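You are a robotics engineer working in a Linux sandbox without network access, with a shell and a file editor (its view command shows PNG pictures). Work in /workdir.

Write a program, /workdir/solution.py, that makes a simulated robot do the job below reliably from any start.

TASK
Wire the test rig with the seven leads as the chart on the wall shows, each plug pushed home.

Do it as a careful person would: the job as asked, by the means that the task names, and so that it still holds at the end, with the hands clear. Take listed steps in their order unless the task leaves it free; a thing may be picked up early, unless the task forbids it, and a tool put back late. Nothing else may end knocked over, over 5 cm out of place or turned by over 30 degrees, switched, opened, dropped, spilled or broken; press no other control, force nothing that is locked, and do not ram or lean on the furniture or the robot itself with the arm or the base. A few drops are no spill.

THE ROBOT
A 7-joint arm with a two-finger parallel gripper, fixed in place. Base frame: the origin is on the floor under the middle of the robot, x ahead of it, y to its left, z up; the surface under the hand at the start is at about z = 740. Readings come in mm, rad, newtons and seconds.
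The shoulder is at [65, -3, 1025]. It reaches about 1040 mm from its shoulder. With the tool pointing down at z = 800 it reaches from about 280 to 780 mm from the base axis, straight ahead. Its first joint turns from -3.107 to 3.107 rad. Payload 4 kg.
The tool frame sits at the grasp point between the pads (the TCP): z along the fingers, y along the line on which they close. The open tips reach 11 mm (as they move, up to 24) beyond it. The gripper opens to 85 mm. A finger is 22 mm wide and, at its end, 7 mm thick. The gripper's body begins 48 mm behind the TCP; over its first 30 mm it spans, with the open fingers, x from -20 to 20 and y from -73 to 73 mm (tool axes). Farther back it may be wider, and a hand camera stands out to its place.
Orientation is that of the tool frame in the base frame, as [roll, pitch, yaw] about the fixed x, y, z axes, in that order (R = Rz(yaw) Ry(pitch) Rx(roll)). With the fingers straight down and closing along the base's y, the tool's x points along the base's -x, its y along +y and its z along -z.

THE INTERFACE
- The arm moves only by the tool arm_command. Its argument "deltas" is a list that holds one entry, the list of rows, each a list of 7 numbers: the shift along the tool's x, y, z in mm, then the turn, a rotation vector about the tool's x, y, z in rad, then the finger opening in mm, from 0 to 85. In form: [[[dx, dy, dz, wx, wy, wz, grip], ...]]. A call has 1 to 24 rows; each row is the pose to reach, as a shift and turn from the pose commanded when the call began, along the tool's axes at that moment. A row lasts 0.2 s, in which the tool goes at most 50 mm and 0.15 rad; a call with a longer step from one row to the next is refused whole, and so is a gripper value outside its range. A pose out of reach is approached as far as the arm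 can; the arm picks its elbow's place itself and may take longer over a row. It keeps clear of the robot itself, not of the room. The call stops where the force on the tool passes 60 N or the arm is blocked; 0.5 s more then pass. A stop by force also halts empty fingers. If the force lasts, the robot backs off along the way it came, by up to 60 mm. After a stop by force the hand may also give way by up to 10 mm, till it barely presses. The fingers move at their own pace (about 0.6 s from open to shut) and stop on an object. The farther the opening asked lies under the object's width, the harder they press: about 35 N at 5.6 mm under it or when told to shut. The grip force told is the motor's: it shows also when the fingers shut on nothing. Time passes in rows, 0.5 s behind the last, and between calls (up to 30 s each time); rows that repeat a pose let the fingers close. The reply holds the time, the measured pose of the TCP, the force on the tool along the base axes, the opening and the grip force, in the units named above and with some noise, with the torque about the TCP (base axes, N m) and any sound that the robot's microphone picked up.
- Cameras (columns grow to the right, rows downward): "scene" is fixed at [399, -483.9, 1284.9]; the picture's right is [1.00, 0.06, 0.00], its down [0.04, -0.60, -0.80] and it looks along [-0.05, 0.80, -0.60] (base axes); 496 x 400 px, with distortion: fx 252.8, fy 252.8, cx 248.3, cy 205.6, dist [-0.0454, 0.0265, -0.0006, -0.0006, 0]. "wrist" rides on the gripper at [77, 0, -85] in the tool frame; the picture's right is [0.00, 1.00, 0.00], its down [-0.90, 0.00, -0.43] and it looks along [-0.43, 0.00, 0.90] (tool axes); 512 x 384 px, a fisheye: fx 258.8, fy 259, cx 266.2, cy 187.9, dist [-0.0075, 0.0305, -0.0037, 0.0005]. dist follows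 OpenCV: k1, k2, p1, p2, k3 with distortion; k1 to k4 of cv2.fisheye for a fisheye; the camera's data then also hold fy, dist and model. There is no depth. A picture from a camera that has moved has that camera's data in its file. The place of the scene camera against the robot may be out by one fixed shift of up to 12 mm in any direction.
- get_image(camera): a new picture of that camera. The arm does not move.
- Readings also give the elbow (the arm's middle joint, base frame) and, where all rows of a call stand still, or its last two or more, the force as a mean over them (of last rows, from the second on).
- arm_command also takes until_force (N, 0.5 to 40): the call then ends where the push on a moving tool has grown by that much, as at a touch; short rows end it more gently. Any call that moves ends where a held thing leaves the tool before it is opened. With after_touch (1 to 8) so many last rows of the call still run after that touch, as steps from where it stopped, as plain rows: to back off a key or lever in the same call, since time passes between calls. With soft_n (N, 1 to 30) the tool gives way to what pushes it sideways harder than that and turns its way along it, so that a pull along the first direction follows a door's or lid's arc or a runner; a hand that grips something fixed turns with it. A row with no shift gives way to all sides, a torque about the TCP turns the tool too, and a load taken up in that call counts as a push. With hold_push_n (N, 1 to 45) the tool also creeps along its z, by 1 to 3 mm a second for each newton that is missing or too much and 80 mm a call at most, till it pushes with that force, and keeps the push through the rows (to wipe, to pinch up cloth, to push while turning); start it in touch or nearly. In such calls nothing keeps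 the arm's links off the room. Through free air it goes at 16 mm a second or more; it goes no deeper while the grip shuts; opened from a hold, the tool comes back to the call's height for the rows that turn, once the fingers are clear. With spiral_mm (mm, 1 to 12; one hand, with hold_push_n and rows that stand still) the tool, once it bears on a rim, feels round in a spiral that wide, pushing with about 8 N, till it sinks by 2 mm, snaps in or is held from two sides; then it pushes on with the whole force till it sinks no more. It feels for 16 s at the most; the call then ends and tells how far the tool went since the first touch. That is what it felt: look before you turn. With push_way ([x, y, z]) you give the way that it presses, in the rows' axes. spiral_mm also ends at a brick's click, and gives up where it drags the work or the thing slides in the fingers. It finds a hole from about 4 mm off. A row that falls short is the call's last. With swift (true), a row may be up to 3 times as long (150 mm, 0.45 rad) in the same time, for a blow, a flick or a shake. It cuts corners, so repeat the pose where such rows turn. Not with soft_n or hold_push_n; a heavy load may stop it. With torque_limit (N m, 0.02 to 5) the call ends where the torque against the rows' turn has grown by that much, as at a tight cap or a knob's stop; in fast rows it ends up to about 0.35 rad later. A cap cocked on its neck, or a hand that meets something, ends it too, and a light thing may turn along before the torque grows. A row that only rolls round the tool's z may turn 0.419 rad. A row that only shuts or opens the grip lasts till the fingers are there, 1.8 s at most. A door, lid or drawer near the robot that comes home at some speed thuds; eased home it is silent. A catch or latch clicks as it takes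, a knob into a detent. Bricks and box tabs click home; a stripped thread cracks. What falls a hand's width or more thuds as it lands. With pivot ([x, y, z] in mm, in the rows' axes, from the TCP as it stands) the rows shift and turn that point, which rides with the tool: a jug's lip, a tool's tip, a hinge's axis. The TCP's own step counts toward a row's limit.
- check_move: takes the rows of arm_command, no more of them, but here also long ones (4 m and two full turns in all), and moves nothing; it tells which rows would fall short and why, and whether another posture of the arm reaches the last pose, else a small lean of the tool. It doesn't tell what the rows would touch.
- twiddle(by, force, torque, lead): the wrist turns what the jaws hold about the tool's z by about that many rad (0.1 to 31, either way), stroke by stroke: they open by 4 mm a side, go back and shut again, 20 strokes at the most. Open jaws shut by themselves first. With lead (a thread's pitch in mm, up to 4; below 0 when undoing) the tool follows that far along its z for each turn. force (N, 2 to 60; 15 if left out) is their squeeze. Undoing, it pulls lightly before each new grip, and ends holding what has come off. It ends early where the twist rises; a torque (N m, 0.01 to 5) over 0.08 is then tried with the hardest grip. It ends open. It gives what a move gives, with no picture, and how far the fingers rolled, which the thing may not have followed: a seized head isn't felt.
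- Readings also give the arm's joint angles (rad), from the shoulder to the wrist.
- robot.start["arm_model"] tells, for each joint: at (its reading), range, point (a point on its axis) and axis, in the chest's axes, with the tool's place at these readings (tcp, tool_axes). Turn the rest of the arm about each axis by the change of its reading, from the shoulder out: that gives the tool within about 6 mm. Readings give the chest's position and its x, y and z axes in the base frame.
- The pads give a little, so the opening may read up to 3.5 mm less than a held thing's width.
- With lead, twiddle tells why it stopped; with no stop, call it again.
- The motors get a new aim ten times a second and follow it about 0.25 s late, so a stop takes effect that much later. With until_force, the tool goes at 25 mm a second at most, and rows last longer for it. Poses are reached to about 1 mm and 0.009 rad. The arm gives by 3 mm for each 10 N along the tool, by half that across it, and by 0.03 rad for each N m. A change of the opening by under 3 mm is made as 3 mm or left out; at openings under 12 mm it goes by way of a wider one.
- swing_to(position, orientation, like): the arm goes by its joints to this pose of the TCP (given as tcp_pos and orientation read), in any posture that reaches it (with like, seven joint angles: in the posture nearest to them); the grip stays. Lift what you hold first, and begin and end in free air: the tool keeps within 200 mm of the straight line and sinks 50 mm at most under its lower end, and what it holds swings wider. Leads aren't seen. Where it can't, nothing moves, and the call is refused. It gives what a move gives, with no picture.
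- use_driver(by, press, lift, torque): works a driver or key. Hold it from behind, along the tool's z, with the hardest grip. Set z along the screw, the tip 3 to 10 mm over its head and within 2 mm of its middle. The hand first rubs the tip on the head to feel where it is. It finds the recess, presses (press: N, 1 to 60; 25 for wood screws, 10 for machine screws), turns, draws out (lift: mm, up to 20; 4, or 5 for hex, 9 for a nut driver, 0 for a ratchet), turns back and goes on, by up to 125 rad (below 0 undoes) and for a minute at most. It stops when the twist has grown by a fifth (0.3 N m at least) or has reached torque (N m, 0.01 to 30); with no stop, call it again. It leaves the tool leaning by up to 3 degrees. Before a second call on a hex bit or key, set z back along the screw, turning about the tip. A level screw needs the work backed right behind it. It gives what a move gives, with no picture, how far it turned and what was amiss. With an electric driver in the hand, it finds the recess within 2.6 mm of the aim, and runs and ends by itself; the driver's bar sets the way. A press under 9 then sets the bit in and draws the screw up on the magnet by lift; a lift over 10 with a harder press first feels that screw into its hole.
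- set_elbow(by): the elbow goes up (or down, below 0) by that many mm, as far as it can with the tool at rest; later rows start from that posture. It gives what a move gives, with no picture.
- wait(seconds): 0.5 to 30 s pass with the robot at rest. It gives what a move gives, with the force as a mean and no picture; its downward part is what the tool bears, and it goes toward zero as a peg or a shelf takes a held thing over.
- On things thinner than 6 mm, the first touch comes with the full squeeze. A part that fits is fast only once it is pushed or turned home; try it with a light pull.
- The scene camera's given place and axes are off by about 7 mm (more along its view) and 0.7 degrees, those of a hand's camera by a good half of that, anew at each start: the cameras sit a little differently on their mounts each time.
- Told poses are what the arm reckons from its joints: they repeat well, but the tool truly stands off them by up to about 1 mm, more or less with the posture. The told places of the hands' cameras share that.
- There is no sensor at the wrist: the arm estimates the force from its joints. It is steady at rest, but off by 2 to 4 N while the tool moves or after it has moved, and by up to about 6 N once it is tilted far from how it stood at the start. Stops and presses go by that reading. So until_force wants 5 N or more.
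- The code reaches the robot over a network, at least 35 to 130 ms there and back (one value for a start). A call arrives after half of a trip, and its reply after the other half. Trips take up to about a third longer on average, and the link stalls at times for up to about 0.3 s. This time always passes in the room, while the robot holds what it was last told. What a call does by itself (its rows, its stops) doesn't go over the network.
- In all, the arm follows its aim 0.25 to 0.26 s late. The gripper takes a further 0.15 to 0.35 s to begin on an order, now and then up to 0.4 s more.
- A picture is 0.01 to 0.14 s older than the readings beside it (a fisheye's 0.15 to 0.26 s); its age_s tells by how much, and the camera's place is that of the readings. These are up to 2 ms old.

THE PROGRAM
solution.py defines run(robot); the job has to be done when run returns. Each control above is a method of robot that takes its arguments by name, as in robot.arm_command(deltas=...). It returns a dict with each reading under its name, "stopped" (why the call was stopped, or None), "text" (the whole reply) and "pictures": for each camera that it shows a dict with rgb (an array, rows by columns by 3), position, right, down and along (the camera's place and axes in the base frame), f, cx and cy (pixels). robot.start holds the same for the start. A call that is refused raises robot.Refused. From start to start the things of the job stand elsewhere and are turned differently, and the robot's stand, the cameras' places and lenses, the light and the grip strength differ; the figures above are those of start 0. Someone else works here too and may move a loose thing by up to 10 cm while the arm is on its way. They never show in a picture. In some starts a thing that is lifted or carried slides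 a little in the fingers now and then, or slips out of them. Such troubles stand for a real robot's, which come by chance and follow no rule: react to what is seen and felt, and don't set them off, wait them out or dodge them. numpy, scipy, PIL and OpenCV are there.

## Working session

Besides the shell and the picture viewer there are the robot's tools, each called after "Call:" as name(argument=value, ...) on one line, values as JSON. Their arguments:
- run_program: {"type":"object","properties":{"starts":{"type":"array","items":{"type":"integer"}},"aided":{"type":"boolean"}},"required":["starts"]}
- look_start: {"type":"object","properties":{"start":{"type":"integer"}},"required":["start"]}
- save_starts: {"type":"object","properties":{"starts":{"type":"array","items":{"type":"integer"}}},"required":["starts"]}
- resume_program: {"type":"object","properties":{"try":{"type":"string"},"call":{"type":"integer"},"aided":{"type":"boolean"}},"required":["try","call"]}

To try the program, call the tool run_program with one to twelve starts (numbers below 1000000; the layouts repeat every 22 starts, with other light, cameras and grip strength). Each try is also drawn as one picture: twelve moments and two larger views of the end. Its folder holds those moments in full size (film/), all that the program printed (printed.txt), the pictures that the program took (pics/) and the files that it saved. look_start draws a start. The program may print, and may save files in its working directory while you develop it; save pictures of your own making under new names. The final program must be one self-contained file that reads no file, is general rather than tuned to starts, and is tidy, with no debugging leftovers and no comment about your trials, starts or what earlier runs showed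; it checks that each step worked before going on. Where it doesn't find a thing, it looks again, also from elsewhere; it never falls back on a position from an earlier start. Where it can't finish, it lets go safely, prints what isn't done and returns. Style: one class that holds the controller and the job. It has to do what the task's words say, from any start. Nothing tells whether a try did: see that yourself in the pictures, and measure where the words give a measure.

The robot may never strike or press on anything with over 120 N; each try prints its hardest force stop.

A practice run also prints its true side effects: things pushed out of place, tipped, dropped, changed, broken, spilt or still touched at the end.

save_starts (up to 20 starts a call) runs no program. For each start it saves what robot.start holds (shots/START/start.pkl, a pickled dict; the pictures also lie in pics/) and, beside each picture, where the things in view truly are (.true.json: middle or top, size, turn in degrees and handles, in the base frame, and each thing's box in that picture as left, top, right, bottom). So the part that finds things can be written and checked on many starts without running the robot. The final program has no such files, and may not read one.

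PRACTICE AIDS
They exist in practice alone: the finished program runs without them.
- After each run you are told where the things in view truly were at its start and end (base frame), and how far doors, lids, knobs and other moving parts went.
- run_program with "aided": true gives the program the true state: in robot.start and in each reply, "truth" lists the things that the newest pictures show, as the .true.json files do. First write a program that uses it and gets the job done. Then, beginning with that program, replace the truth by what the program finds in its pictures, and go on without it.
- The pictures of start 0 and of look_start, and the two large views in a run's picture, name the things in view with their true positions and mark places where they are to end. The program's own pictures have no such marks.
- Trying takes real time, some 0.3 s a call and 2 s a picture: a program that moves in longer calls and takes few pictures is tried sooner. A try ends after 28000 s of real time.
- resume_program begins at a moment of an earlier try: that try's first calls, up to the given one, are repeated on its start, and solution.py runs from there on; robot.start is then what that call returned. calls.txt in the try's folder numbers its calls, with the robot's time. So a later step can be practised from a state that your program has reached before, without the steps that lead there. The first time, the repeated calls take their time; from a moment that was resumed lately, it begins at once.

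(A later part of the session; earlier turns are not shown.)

View /workdir/v/a.png

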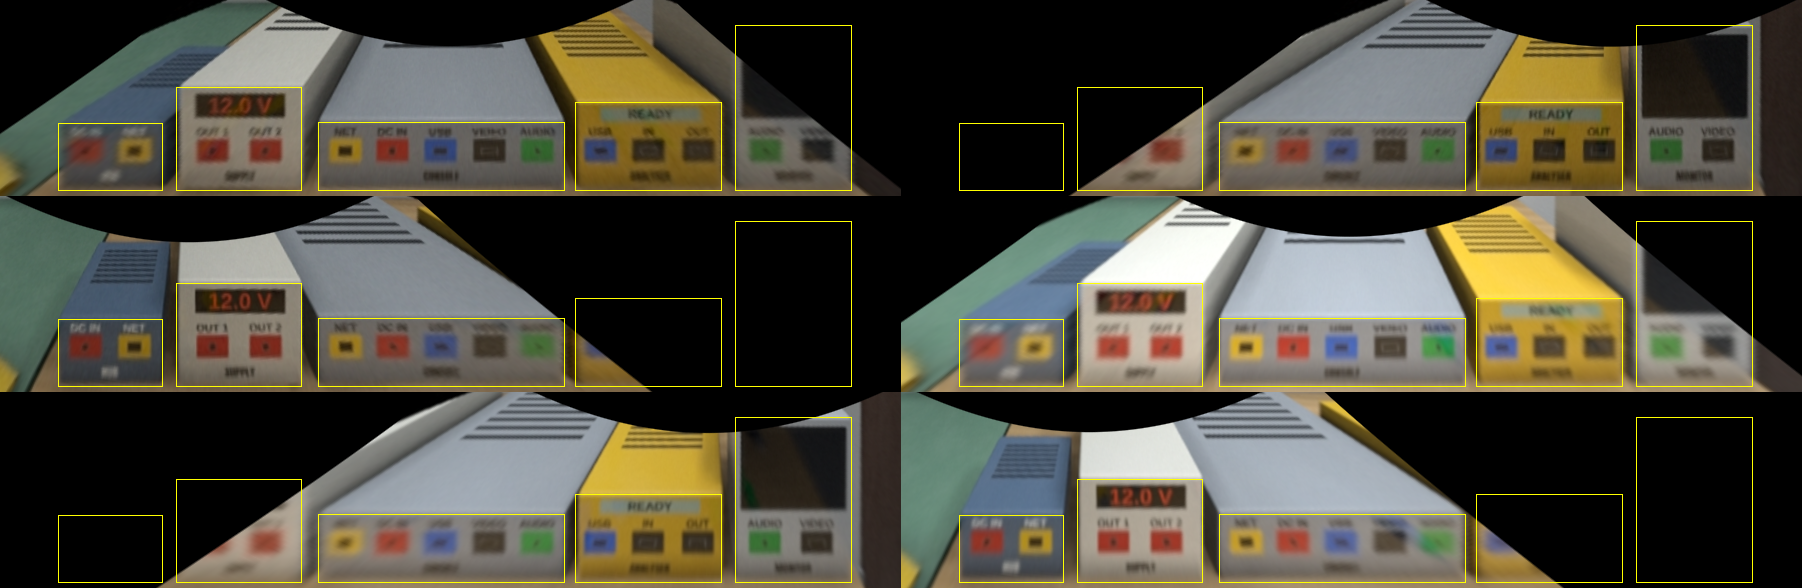

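```bash
cd /workdir && ls && wc -l src/*.py && cat src/a_base.py
```

```text
__pycache__
build.py
cal2.pkl
dev.py
geo.py
init.pkl
kin.py
main.py
mont.py
off.py
pics
runs
shots
solution.py
src
start0
t1.py
t10.py
t11.py
t12.py
t13.py
t14.py
t15.py
t2.py
t3.py
t4.py
t5.py
t6.py
t7.py
t8.py
t9.py
v
  203 src/a_base.py
   95 src/b_rig.py
   50 src/c_chart.py
  161 src/d_plugs.py
   51 src/e_plan.py
  358 src/z_ctrl.py
  918 total
"""Wires the test rig with its seven leads, as the chart on the wall shows.

Lengths are in mm and angles in rad. Once the rig is found, everything is reckoned in the rig
frame: x points into the front panels (they are the plane x = 0), y to the left, z up from the floor.
"""
from itertools import combinations, permutations
from types import SimpleNamespace

import cv2
import numpy as np
from scipy import ndimage
from scipy.optimize import least_squares, minimize
from scipy.spatial.transform import Rotation

rad = np.radians
UP = np.array([0.0, 0.0, 1.0])

# The rig: its sockets from left to right, each in the middle of a coloured plate.
TABLE_Z = 740.0
SOCKET_Z = 780.0
PLATE = np.array([32.0, 23.0])
PLATE_CORNERS = np.array([[0, y, z] for y in (-0.5, 0.5) for z in (-0.5, 0.5)])
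SOCKET_NAMES = ("hub DC IN", "hub NET", "supply OUT 1", "supply OUT 2", "console NET", "console DC IN",
                "console USB", "console VIDEO", "console AUDIO", "analyser USB", "analyser IN",
                "analyser OUT", "monitor AUDIO", "monitor VIDEO")
SOCKET_COLOURS = ("red", "yellow", "red", "red", "yellow", "red", "blue", "black", "green", "blue",
                  "black", "black", "green", "black")
SOCKET_Y = 365.0 - np.cumsum([0, 49, 78, 53, 80, 47, 48, 49, 48, 63, 48, 50, 67, 52])
# Devices as (left side, right side, top).
DEVICES = ((392, 288, 807), (274, 149, 843), (132, -114, 808), (-125, -271, 828), (-285, -401, 905))
WALL_X = 200.0
TABLE_X, TABLE_Y = (-328.0, 0.0), (-408.0, 412.0)

# The leads: width and height of a plug's body, and the length of its metal tip.
PLUGS = {"red": (13.0, 13.0, 9.0), "yellow": (16.0, 14.0, 12.0), "blue": (18.0, 12.0, 8.5),
         "green": (12.0, 12.0, 14.0), "black": (21.0, 12.0, 8.5)}
COLOURS = list(PLUGS)
BODY = 30.0
CABLE = 368.0

# The hand, in tool axes.
CAMERA = np.array([77.0, 0.0, -85.0])
FINGER_END = 24.0
FINGER_HALF = 11.0
WRIST_BEHIND = 309.5
SHOULDER = np.array([60.0, 0.0, 1025.0])
UPPER_ARM, FOREARM = 420.0, 315.0


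# ---------------------------------------------------------------- geometry and the camera

def ahead(heading):
    return np.array([np.cos(heading), np.sin(heading), 0.0])


def turned(heading):
    return np.column_stack([ahead(heading), ahead(heading + np.pi / 2), UP])


def wrap(angle):
    return (angle + np.pi) % (2 * np.pi) - np.pi


def ramp(value, low, high):
    return np.clip((value - low) / (high - low), 0.0, 1.0)


def hand_axes(heading, tilt):
    """Tool axes with the fingers `tilt` off the vertical towards `heading`, the camera in front."""
    x = np.cos(tilt) * ahead(heading) + np.sin(tilt) * UP
    z = np.sin(tilt) * ahead(heading) - np.cos(tilt) * UP
    return np.column_stack([x, np.cross(z, x), z])


def box(xs, ys, zs):
    return np.array([[x, y, z] for x in xs for y in ys for z in zs], float)


def gripper_parts(opening):
    """The palm, and the pad, carrier and two links of each finger, as convex parts in tool axes."""
    y = opening / 2
    end = FINGER_END - 57 + np.sqrt(57 ** 2 - (y - 5) ** 2)
    crank = 0.58 - np.arcsin((y - 5) / 57)
    knuckle_y, knuckle_z = 31 + 32 * np.cos(crank), -85 + 32 * np.sin(crank)
    finger = [box((-11, 11), (y, y + 7.5), (end, end - 38)),
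              np.vstack([box((-8, 8), (y, y + 12.5), (end - 10, end - 38)), box((-8, 8), (y + 15,), (end - 38,))]),
              np.vstack([box((-19, 19), (y + 1, y + 14), (end - 46,)), box((-19, 19), (7, 19), (-85,)),
                         box((-8, 8), (y + 25,), (end - 48,))]),
              np.vstack([box((-14, 14), (y + 18, y + 31), (end - 50,)),
                         box((-14, 14), (knuckle_y + 7,), (knuckle_z + 4, knuckle_z - 7)), box((-14, 14), (25,), (-85,))])]
    palm = np.vstack([box((-20, 20), (-30, 30), (-55,)), box((-33, 33), (-33, 33), (-90,))])
    return [palm] + [part * [1, side, 1] for part in finger for side in (1, -1)]


def pose(place, heading, tilt):
    return SimpleNamespace(place=np.array(place, float), heading=heading, tilt=tilt)


def between(start, end, step):
    """Poses along the straight way from one pose to another, at most a step apart, without the first."""
    shift, turn, nod = end.place - start.place, end.heading - start.heading, end.tilt - start.tilt
    count = int(max(1, np.ceil(np.linalg.norm(shift) / step), np.ceil(np.hypot(turn, nod) / 0.12)))
    return [pose(start.place + share * shift, start.heading + share * turn, start.tilt + share * nod)
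            for share in np.arange(1, count + 1) / count]


def shifted(start, shift):
    return pose(start.place + shift, start.heading, start.tilt)


def drawn_back(start, distance):
    """The pose that lies this far back along the fingers."""
    return shifted(start, -distance * hand_axes(start.heading, start.tilt)[:, 2])


def clearance(target, opening):
    """How far the hand stays from the devices and the wall, less a margin for its cameras."""
    housings = [np.vstack([box((96,), (-22, 22), (-76,)), box((58,), (-22, 22), (-94,)), box((107,), (-22, 22), (-99, -117))]),
                box((-58, 78), (-48, 48), (-150, -190)), box((-58,), (-22, 22), (-75, -125))]
    least = np.inf
    for parts, margin in ((gripper_parts(opening), 0.0), (housings, 10.0)):
        points = np.vstack([(part[:, None] + part).reshape(-1, 3) / 2 for part in parts])
        points = target.place + points @ hand_axes(target.heading, target.tilt).T
        gaps = [np.linalg.norm(points - np.clip(points, (0, right, 0), (WALL_X, left, top)), axis=1).min()
                for left, right, top in DEVICES]
        least = min(least, min(*gaps, WALL_X - points[:, 0].max()) - margin)
    return least


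def posture(place, axes):
    """Joint angles that bring the tool to a pose in the base frame with the elbow up."""
    wrist = place - WRIST_BEHIND * axes[:, 2] - SHOULDER
    reach = np.linalg.norm(wrist)
    turn = np.arctan2(wrist[1], wrist[0])
    lean = np.arccos(wrist[2] / reach) - np.arccos(np.clip((UPPER_ARM ** 2 + reach ** 2 - FOREARM ** 2) / (2 * UPPER_ARM * reach), -1, 1))
    bend = np.arccos(np.clip((reach ** 2 - UPPER_ARM ** 2 - FOREARM ** 2) / (2 * UPPER_ARM * FOREARM), -1, 1))
    roll, pitch, spin = (Rotation.from_euler("ZY", [turn, lean + bend]).inv() * Rotation.from_matrix(axes * [-1, -1, 1])).as_euler("ZYZ")
    return np.array([turn, lean, 0.0, bend, -roll, pitch, -spin])


def camera_pose(place, heading, tilt):
    """The pose of the hand that brings its camera to `place`."""
    return pose(np.array(place, float) - hand_axes(heading, tilt) @ CAMERA, heading, tilt)


def mount(view, error):
    """Sets a view's camera from its told place and the mounting error (shift, turn; camera axes)."""
    view.place = view.told_place + view.told_axes @ error[:3]
    view.axes = view.told_axes @ Rotation.from_rotvec(error[3:]).as_matrix()


def project(view, points):
    """Pixels at which the fisheye camera sees the points."""
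    x, y, z = np.moveaxis((points - view.place) @ view.axes, -1, 0)
    off = np.hypot(x, y) + 1e-9
    angle = np.arctan2(off, z)
    scale = angle * np.polyval([*view.dist[::-1], 1.0], angle * angle) / off
    return np.stack([x * scale, y * scale], -1) * view.focal + view.centre


def sample(view, image, points):
    """The values of an image of this view at a grid of points in the room."""
    pixels = project(view, points).astype(np.float32)
    return cv2.remap(image, pixels[..., 0], pixels[..., 1], cv2.INTER_LINEAR)


def in_sight(view, points):
    """Which points of a grid lie in the picture and aren't hidden by the hand."""
    return sample(view, view.clear, points) > 0.5


def outline(view, parts):
    """A mask of the pixels covered by these convex parts, each given by its corners."""
    mask = np.zeros(view.rgb.shape[:2], np.uint8)
    for corners in parts:
        cv2.fillConvexPoly(mask, cv2.convexHull(np.round(project(view, corners)).astype(np.int32)), 1)
    return mask


def unhidden(view):
    """A mask of the pixels that show the room: inside the lens's circle and not on the fingers."""
    hidden = outline(view, [view.tcp + part @ view.tool.T for part in gripper_parts(view.opening)])
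    rows, columns = np.indices(hidden.shape)
    hidden[np.hypot(columns - view.centre[0], rows - view.centre[1]) > 268] = 1
    hidden[[0, -1]] = hidden[:, [0, -1]] = 1
    return 1 - cv2.dilate(hidden, np.ones((5, 5), np.uint8)).astype(np.float32)


def grid(origin, first, second, first_steps, second_steps):
    """Points origin + a * first + b * second, with a along the rows and b along the columns."""
    return origin + np.multiply.outer(first_steps, first)[:, None] + np.multiply.outer(second_steps, second)


def steps(low, high, step):
    return np.arange(low, high + step / 2, step)


def chroma(rgb, blur=0.7):
    """Per pixel: log red/green, log green/blue and log brightness."""
    red, green, blue = np.moveaxis(np.log(cv2.GaussianBlur(rgb.astype(np.float32), (0, 0), blur) + 8), -1, 0)
    return np.stack([red - green, green - blue, (red + green + blue) / 3], -1)
```

```bash
cd /workdir && cat src/b_rig.py src/c_chart.py
```

```text
# ---------------------------------------------------------------- finding the rig

def search_rig(view):
    """Looks for the row of coloured plates. Returns its heading, its middle and how well it fits."""
    a, b, _ = np.moveaxis(chroma(view.rgb), -1, 0)
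    layers = {"red": ramp(a, 0.32, 0.52), "yellow": ramp(b, 0.45, 0.65) * ramp(a, -0.15, 0.05),
              "blue": ramp(b, -0.08, -0.28) * ramp(a, 0.05, -0.15), "green": ramp(a, -0.08, -0.28) * ramp(b, 0.1, 0.3)}
    cell = 5.0
    span = steps(-1000, 1000, cell)
    points = grid(SOCKET_Z * UP, ahead(0), ahead(np.pi / 2), span, span)
    plan = sample(view, np.stack(list(layers.values()), -1), points)
    plan = cv2.GaussianBlur(plan, (0, 0), 1.2)
    best = (0.0, np.zeros(3), 0.0)
    for heading in rad(np.arange(-180, 180, 1.0)):
        places = grid(SOCKET_Z * UP, ahead(heading), ahead(heading + np.pi / 2), steps(400, 850, cell), steps(-850, 850, cell))
        cells = ((places - span[0]) / cell).astype(np.float32)
        row = cv2.remap(plan, cells[..., 1], cells[..., 0], cv2.INTER_LINEAR)
        spots = np.sqrt(np.maximum(row - np.maximum(np.roll(row, 5, 1), np.roll(row, -5, 1)), 0) + 0.02) - np.sqrt(0.02)
        score = sum(np.roll(spots[..., list(layers).index(colour)], -round(y / cell), 1)
                    for colour, y in zip(SOCKET_COLOURS, SOCKET_Y) if colour in layers)
        if score.max() > best[2]:
            best = (heading, places.reshape(-1, 3)[score.argmax()], score.max())
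    return best


def find_plate(view, centre, colour, reach):
    """Pixels of the four corners of the plate that is within `reach` of `centre`, or None."""
    sight = centre - view.place
    if sight[0] < 0.4 * np.linalg.norm(sight) or np.linalg.norm(sight) > 400:
        return None
    if not in_sight(view, centre + PLATE_CORNERS[None] * [0, *PLATE + 2 * reach]).all():
        return None
    cell = 0.5
    across, up = (steps(-half - reach - 6, half + reach + 6, cell) for half in PLATE / 2)
    rgb = sample(view, view.rgb.astype(np.float32), grid(centre, ahead(np.pi / 2), UP, across, up))
    a, b, light = np.moveaxis(chroma(rgb, 1.0), -1, 0)
    strength = {"red": a, "yellow": b + a / 2, "blue": -a - b, "green": b / 2 - a, "black": -light}[colour]
    size = np.round(PLATE / cell).astype(int)
    contrast = ndimage.uniform_filter(strength, size) - ndimage.uniform_filter(strength, size + 8)
    contrast[(abs(across) > reach)[:, None] | (abs(up) > reach)] = -1
    middle = np.unravel_index(contrast.argmax(), contrast.shape)
    if contrast.max() < 0.03:
        return None
    smooth = cv2.GaussianBlur(rgb, (0, 0), 1.0)
    edges = []
    for axis, places in enumerate((across, up)):
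        band = np.arange(-size[1 - axis] // 2 + 6, size[1 - axis] // 2 - 5) + middle[1 - axis]
        slope = np.linalg.norm(np.gradient(smooth.take(band, 1 - axis).mean(1 - axis), axis=0), axis=1)
        for side in (-1, 1):
            first = middle[axis] + side * size[axis] // 2 - 5
            peak = first + slope[first:first + 11].argmax()
            before, at, after = slope[peak - 1:peak + 2]
            edges.append(places[peak] + cell * np.clip((after - before) / (4 * at - 2 * before - 2 * after + 1e-9), -1, 1))
    if abs(np.diff(edges)[::2] - PLATE).max() > 3:
        return None
    return project(view, centre + np.array([[0, y, z] for y in edges[:2] for z in edges[2:]]))


def fit_rig(views):
    """Fits the sockets and the camera's mounting error to the plates in the views.

    Returns the mounting error, the rig's origin and heading, the sockets in that frame,
    how often each was seen and the typical misfit in pixels.
    """
    count = len(SOCKET_Y)
    spread = np.r_[[5.0] * 3, [0.01] * 3, 50, 50, 0.1, 0.3, 1, 1, [0.5] * count, [1.0] * count]

    def sockets_of(x):
        return np.column_stack([x[12:12 + count], SOCKET_Y + x[12 + count:], np.full(count, SOCKET_Z + x[9])])

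    def placed(x, points):
        return points @ turned(x[8]).T + [x[6], x[7], 0]

    def misfits(x):
        outlines = placed(x, sockets_of(x)[:, None] + PLATE_CORNERS * [0, *PLATE + x[10:12]])
        errors = []
        for view, found in zip(views, plates):
            mount(view, x[:6])
            errors += [(project(view, outlines[list(found)]) - list(found.values())).ravel()] if found else []
        return np.concatenate([*errors, 0.5 * x / spread])

    x = np.zeros(len(spread))
    for reach in (14, 6, 3):
        plates = []
        for view in views:
            mount(view, x[:6])
            found = {k: find_plate(view, centre, SOCKET_COLOURS[k], reach) for k, centre in enumerate(placed(x, sockets_of(x)))}
            plates.append({k: pixels for k, pixels in found.items() if pixels is not None})
        fit = least_squares(misfits, x, x_scale=spread, loss="soft_l1", f_scale=0.4, max_nfev=20)
        x = fit.x
    return SimpleNamespace(mount_error=x[:6], origin=np.array([x[6], x[7], 0]), heading=x[8], sockets=sockets_of(x),
                           seen=np.array([sum(k in found for found in plates) for k in range(count)]),
                           misfit=np.median(abs(fit.fun)), fit=fit)


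# ---------------------------------------------------------------- reading the chart

def pairings(items):
    """Every way to split the items into pairs."""
    if not items:
        return [[]]
    return [[(items[0], other), *rest] for other in items[1:]
            for rest in pairings([item for item in items[1:] if item is not other])]


def read_chart(view):
    """The pairs of sockets that the chart joins, or None if this view doesn't tell.

    The chart has a row of squares, one for each socket, and joins two of them by a U-shaped line below.
    """
    cell = 1.5
    points = grid(WALL_X * ahead(0), UP, ahead(np.pi / 2), steps(1250, 900, -cell), steps(400, -400, -cell))
    a, b, light = np.moveaxis(sample(view, chroma(view.rgb, 0.5), points), -1, 0)
    seen = in_sight(view, points)
    a, b = a - np.median(a[seen]), b - np.median(b[seen])
    dark = cv2.morphologyEx(light, cv2.MORPH_BLACKHAT, np.ones((27, 27), np.uint8)) * seen
    inks = {"red": ramp(a, 0.1, 0.35) * ramp(a - b, 0, 0.2), "yellow": ramp(b, 0.12, 0.4) * ramp(a, -0.1, 0) * ramp(b - a, 0, 0.2),
            "blue": ramp(-a - b, 0.15, 0.5) * ramp(-b, 0, 0.1), "green": ramp(-a, 0.1, 0.3) * ramp(b, -0.05, 0.03)}
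    inks["black"] = ramp(dark, 0.2, 0.5) * (1 - np.max(list(inks.values()), axis=0))
    solid = cv2.morphologyEx((ramp(dark, 0.3, 0.7) + inks["yellow"] > 0.6).astype(np.uint8), cv2.MORPH_OPEN, np.ones((7, 7), np.uint8))
    blobs = np.round(cv2.connectedComponentsWithStats(solid * seen)[3][1:, ::-1]).astype(int)
    for level in blobs[:, 0]:
        squares = sorted(map(tuple, blobs[abs(blobs[:, 0] - level) < 8]), key=lambda square: square[1])
        if tuple(max(inks, key=lambda colour: inks[colour][square]) for square in squares) == SOCKET_COLOURS:
            break
    else:
        return None

    def gap(first, second, colour):
        """The length of line that is missing from the best U between two squares."""
        missing = cell * (1 - cv2.dilate(np.maximum(inks[colour], 0.5 * ramp(dark, 0.15, 0.4)), np.ones((5, 5), np.uint8)))
        left, right = squares[first][1], squares[second][1]
        below = missing[level + 12:]
        return np.min(np.cumsum(below[:, left] + below[:, right]) + below[:, left:right].sum(1))

    links = []
    for colour in inks:
        sockets = [k for k, own in enumerate(SOCKET_COLOURS) if own == colour]
        ranked = sorted((sum(gap(*link, colour) for link in option), option) for option in pairings(sockets))
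        if len(ranked) > 1 and ranked[1][0] - ranked[0][0] < 10:
            return None
        links += ranked[0][1]
    return sorted(links)
```

```bash
cd /workdir && cat src/d_plugs.py src/e_plan.py
```

```text
# ---------------------------------------------------------------- finding the leads

def disc(size):
    return cv2.getStructuringElement(cv2.MORPH_ELLIPSE, (int(size) | 1,) * 2)


def level_grid(height, low, high, cell):
    return grid(height * UP, ahead(0), ahead(np.pi / 2), steps(low[0], high[0], cell), steps(low[1], high[1], cell))


def plan_of(view, height, low, high, cell):
    """A view laid out on a level plane: per cell, how much it looks like each lead's colour (0 to 1).

    Colours are judged against the table's wood, so that the light and the camera's cast drop out.
    """
    tones = np.log(cv2.GaussianBlur(view.rgb.astype(np.float32), (0, 0), 0.6) + 8)
    table = level_grid(TABLE_Z, *np.transpose([TABLE_X, TABLE_Y]), 4)
    wood = np.median(sample(view, tones, table)[in_sight(view, table)], axis=0)
    points = level_grid(height, low, high, cell)
    known = in_sight(view, points) & (points[..., 0] < -2)
    tones = sample(view, tones, points) - wood
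    a, b = tones[..., 0] - tones[..., 1], tones[..., 1] - tones[..., 2]
    light = np.minimum(tones.max(-1), 0.3)
    dark, ridge = (cv2.morphologyEx(light, cv2.MORPH_BLACKHAT, disc(size / cell)) for size in (36, 12))
    layers = np.stack([ramp(a, 0.15, 0.6), ramp(b, 0.2, 0.7) * ramp(a, -0.25, -0.1),
                       ramp(-b, 0.3, 0.65) * ramp(a, 0.25, 0.05) * ramp(-a - b, 0.5, 0.8),
                       ramp(-a, 0.2, 0.6) * ramp(b, -0.15, 0.05)], -1) * ramp(dark, 1.0, 0.55)[..., None]
    black = np.maximum(ramp(dark, 0.08, 0.3) * ramp(-a - b, 0.05, 0.25), ramp(ridge, 0.22, 0.5))
    black *= ramp(cv2.dilate(layers.max(-1), disc(3 / cell)), 0.7, 0.2)
    x, y, _ = np.moveaxis(view.place + (points - view.place) * (view.place[2] - TABLE_Z) / (view.place[2] - height), -1, 0)
    on_table = (x > TABLE_X[0]) & (y > TABLE_Y[0]) & (y < TABLE_Y[1])
    layers = np.dstack([layers, black * on_table]) * known[..., None]
    return SimpleNamespace(layers=layers.astype(np.float32), known=known, on_table=on_table,
                           low=np.array(low[:2], float), cell=cell)


def lookup(plan, image, spots):
    """The values of an image of a plan at these spots (x, y)."""
    cells = np.moveaxis((spots - plan.low) / plan.cell, -1, 0)
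    return ndimage.map_coordinates(image, cells, order=1)


def around(poses, offsets):
    """Spots at (along, across) offsets from each of the poses (x, y, heading)."""
    along, across = np.transpose(offsets)
    x, y, heading = np.moveaxis(poses, -1, 0)[..., None]
    return np.stack([x + along * np.cos(heading) - across * np.sin(heading),
                     y + along * np.sin(heading) + across * np.cos(heading)], -1)


def pairs(first, second):
    return [(a, b) for a in first for b in second]


def lattice(centre, *ranges):
    return centre + np.stack(np.meshgrid(*ranges, indexing="ij"), -1).reshape(-1, len(ranges))


def plug_scores(plan, colour, poses):
    """How well a plug fits at each pose: a body of its colour, a cable behind it and neither beside nor ahead."""
    width, _, tip = PLUGS[colour]
    own = plan.layers[..., COLOURS.index(colour)]
    covered = np.maximum(own, np.maximum(0.7 * plan.layers.max(-1), 0.3 * ~plan.known))

    def mean(image, along, across):
        return lookup(plan, image, around(poses, pairs(along, across))).mean(-1)

    stripes = [mean(covered, steps(-12, 12, 4), [side * (width / 2 - 2.5)]) for side in (-1, 0, 1)]
    body = np.sqrt(np.min(stripes, axis=0) * np.mean(stripes, axis=0))
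    tail = np.max([mean(covered, steps(-19, -40, -3.5), [side]) for side in (-1.5, 0, 1.5)], axis=0)
    flanks = mean(own, steps(-12, 12, 6), (-width / 2 - 4, width / 2 + 4))
    shoulders = mean(own, (-21, -26), np.array([-1, 1]) * max(width / 2 - 1, 7))
    nose = mean(own, np.array([19, 23, 27]) + (tip if colour == "black" else 0), (-4, 0, 4))
    return body * (1 + 0.5 * tail) - 0.6 * flanks - 0.4 * shoulders - 0.4 * nose


def find_plugs(view, colours, low=(-350, -430), high=(0, 460)):
    """Loose plugs that a view shows within the bounds, each with its colour, middle, heading and score."""
    plan = plan_of(view, TABLE_Z + 8, np.array(low) - 45, np.array(high) + 45, 1.5)
    plugs = []
    for colour in colours:
        mass = cv2.GaussianBlur(plan.layers[..., COLOURS.index(colour)], (0, 0), 3.5)
        peaks = np.argwhere((mass == cv2.dilate(mass, np.ones((7, 7), np.uint8))) & (mass > 0.42))
        peaks = sorted(peaks, key=lambda peak: -mass[tuple(peak)])[:40]
        for spot in plan.low + plan.cell * np.reshape(peaks, (-1, 2)):
            if (spot < low).any() or (spot > high).any():
                continue
            best = np.array([*spot, 0.0])
            for shifts, turns in ((steps(-9, 9, 3), rad(np.arange(0, 360, 15))), (steps(-3, 3, 1), rad(steps(-12, 12, 3)))):
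                poses = lattice(best, shifts, shifts, turns)
                scores = plug_scores(plan, colour, poses)
                best = poses[scores.argmax()]
            if scores.max() > 0.6:
                plugs.append(SimpleNamespace(colour=colour, spot=best[:2], heading=wrap(best[2]), score=scores.max(), view=view))
    return distinct(plugs)


def distinct(plugs):
    """The plugs, best first, without those that stand on a better one."""
    kept = []
    for plug in sorted(plugs, key=lambda plug: -plug.score):
        offsets = [abs((plug.spot - other.spot) @ turned(other.heading)[:2, :2]) for other in kept if other.colour == plug.colour]
        if not any(along < 24 and across < 11 for along, across in offsets):
            kept.append(plug)
    return kept


def refine(plug):
    """Fits the edges of the plug's body in its view, which should be from close above."""
    width, height, _ = PLUGS[plug.colour]
    plan = plan_of(plug.view, TABLE_Z + height - 2, plug.spot - 45, plug.spot + 45, 0.6)
    own = plan.layers[..., COLOURS.index(plug.colour)]

    def rim(out):
        corners = np.array([-1, 1]) * (width / 2 - 2)
        return pairs(steps(-12, 12, 2), np.array([-1, 1]) * (width / 2 + out)) + 3 * pairs(np.array([-1, 1]) * (BODY / 2 + out), corners)

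    best = np.array([*plug.spot, plug.heading])
    for shifts, turns in ((steps(-4, 4, 0.8), rad(steps(-9, 9, 3))), (steps(-0.8, 0.8, 0.2), rad(steps(-2, 2, 1)))):
        poses = lattice(best, shifts, shifts, turns)
        contrast = sum(np.sign(-out) * lookup(plan, own, around(poses, rim(out))).mean(-1) for out in (-2, -0.5, 1, 2.5))
        best = poses[contrast.argmax()]
    plug.spot, plug.heading = best[:2], best[2]


def cable_evidence(views, colour):
    """A plan of the table that tells where a cable of this colour may run, also under others or out of sight."""
    plans = [plan_of(view, TABLE_Z + 4, (-420, -500), (0, 520), 1.5) for view in views]
    own = np.max([ramp(plan.layers[..., COLOURS.index(colour)], 0.05, 0.5) for plan in plans], axis=0)
    hidden = np.max([cv2.dilate(plan.layers.max(-1), disc(3)) for plan in plans], axis=0)
    unseen = ~np.any([plan.known & plan.on_table for plan in plans], axis=0)
    plans[0].cable = cv2.GaussianBlur(np.maximum(own, 0.5 * np.maximum(hidden, unseen)).astype(np.float32), (0, 0), 0.8)
    return plans[0]


def trace(plan, start, ends):
    """Follows a cable from a plug (x, y, heading). Returns the cost and the route to each of the other plugs."""
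    stride, bends = 6.0, np.array([-0.45, -0.28, -0.14, -0.05, 0, 0.05, 0.14, 0.28, 0.45])
    boots = around(np.array([start, *ends]), [(-24, 0)])[:, 0]
    routes = np.array([[boots[0] + side * ahead(start[2] + np.pi / 2)[:2]] for side in (-3, 0, 3)])
    headings, costs = np.full(3, start[2] + np.pi), np.zeros(3)
    best = [(np.inf, None)] * len(ends)
    for count in range(1, int(1.15 * CABLE / stride)):
        parents = np.repeat(np.arange(len(costs)), len(bends))
        turns = np.tile(bends, len(costs))
        headings = headings[parents] + turns
        spots = routes[parents, -1] + stride * np.column_stack([np.cos(headings), np.sin(headings)])
        costs = costs[parents] + 1 - lookup(plan, plan.cable, spots) + 2.5 * turns ** 2
        order = costs.argsort()
        cells = np.round(np.column_stack([spots / 3, headings / 0.2])[order]) @ [1e6, 1e3, 1]
        keep = order[np.sort(np.unique(cells, return_index=True)[1])[:900]]
        routes = np.concatenate([routes[parents[keep]], spots[keep, None]], axis=1)
        headings, costs = headings[keep], costs[keep]
        for k, (boot, end) in enumerate(zip(boots[1:], ends)):
            total = costs + 0.4 * np.linalg.norm(routes[:, -1] - boot, axis=1) + 3 * wrap(headings - end[2]) ** 2
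            total += 0.15 * max(abs(count * stride - CABLE) - 20, 0)
            if total.min() < best[k][0]:
                best[k] = (total.min(), routes[total.argmin()])
    return best


# ---------------------------------------------------------------- planning

def where(plug):
    return np.array([*plug.spot, plug.heading])


def grip_pose(plug, tilt, grip):
    """The hand's pose for a grip: its fingertips' front corners lie `grip.back` behind the body's front."""
    lowest = TABLE_Z + np.interp(tilt, rad([25, 35]), [5.5, 2.0])
    corner = np.append(around(where(plug), [(BODY / 2 - grip.back, grip.aside)])[0], lowest + 2 * FINGER_HALF * np.sin(tilt))
    return pose(corner - hand_axes(plug.heading, tilt) @ [FINGER_HALF, 0, FINGER_END], plug.heading, tilt)


def choose_grip(plug):
    """The grip whose fingers keep best clear of other plugs and of cables that lie across this one."""
    width, _, tip = PLUGS[plug.colour]
    plan = plan_of(plug.view, TABLE_Z + 8, plug.spot - 60, plug.spot + 60, 1.0)
    along, across = steps(-40, 40, 1), steps(-35, 35, 1)
    spots = around(where(plug), pairs(along, across)).reshape(len(along), len(across), 2)
    layers = np.stack([lookup(plan, layer, spots) for layer in np.moveaxis(plan.layers, -1, 0)], -1)
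    s, t = np.meshgrid(along, abs(across), indexing="ij")
    body = (abs(s) < BODY / 2 + 3) & (t < width / 2 + 4)
    itself = body | ((s < 0) & (t < 7)) | ((s > 0) & (s < BODY / 2 + tip + 3) & (t < width / 2 + 1))
    foreign = np.delete(layers, COLOURS.index(plug.colour), -1)
    across_it = np.where((abs(s) < BODY / 2) & (t < width / 2 - 3), foreign.max(-1), 0)
    others = np.where(itself, 0, layers.max(-1))
    bulky = cv2.dilate(cv2.erode(others, disc(9)), disc(9))
    grips = []
    for back, margin, aside in [(b, m, a) for b in (4, 9, 14) for m in (14, 9, 5) for a in steps(-m / 2 + 2.5, m / 2 - 2.5, 2.25)]:
        span = (s < BODY / 2 - back + 2) & (s > BODY / 2 - back - 26)
        fingers = span & (abs(across - aside) < width / 2 + margin / 2 + 9)
        blocked = (bulky[fingers].sum() + 4 * across_it[span].sum()) / 60
        cost = blocked + others[fingers].sum() / 600 + 0.01 * (back - 4) + 0.01 * (14 - margin) + 0.01 * abs(aside)
        grips.append(SimpleNamespace(back=back, aside=aside, opening=width + margin, blocked=blocked, cost=cost))
    return min(grips, key=lambda grip: grip.cost)


def hanging_route(socket, other):
    """Roughly where the lead between two sockets will come to lie, from the first to the second."""
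    first, second = SOCKET_Y[socket], SOCKET_Y[other]
    depth = 0.5 * np.sqrt(CABLE ** 2 - (first - second) ** 2)
    share = steps(0, 1, 0.025)
    loop = np.column_stack([-41 - 3.8 * depth * share * (1 - share), first + (second - first) * share ** 2 * (3 - 2 * share)])
    return np.vstack([[-15, first], loop, [-15, second]])


def in_the_way(plug, route):
    """How likely a cable on this route is to cover the plug (0 to 1)."""
    return float(ramp(np.linalg.norm(route - plug.spot, axis=1).min(), 45, 12))
```

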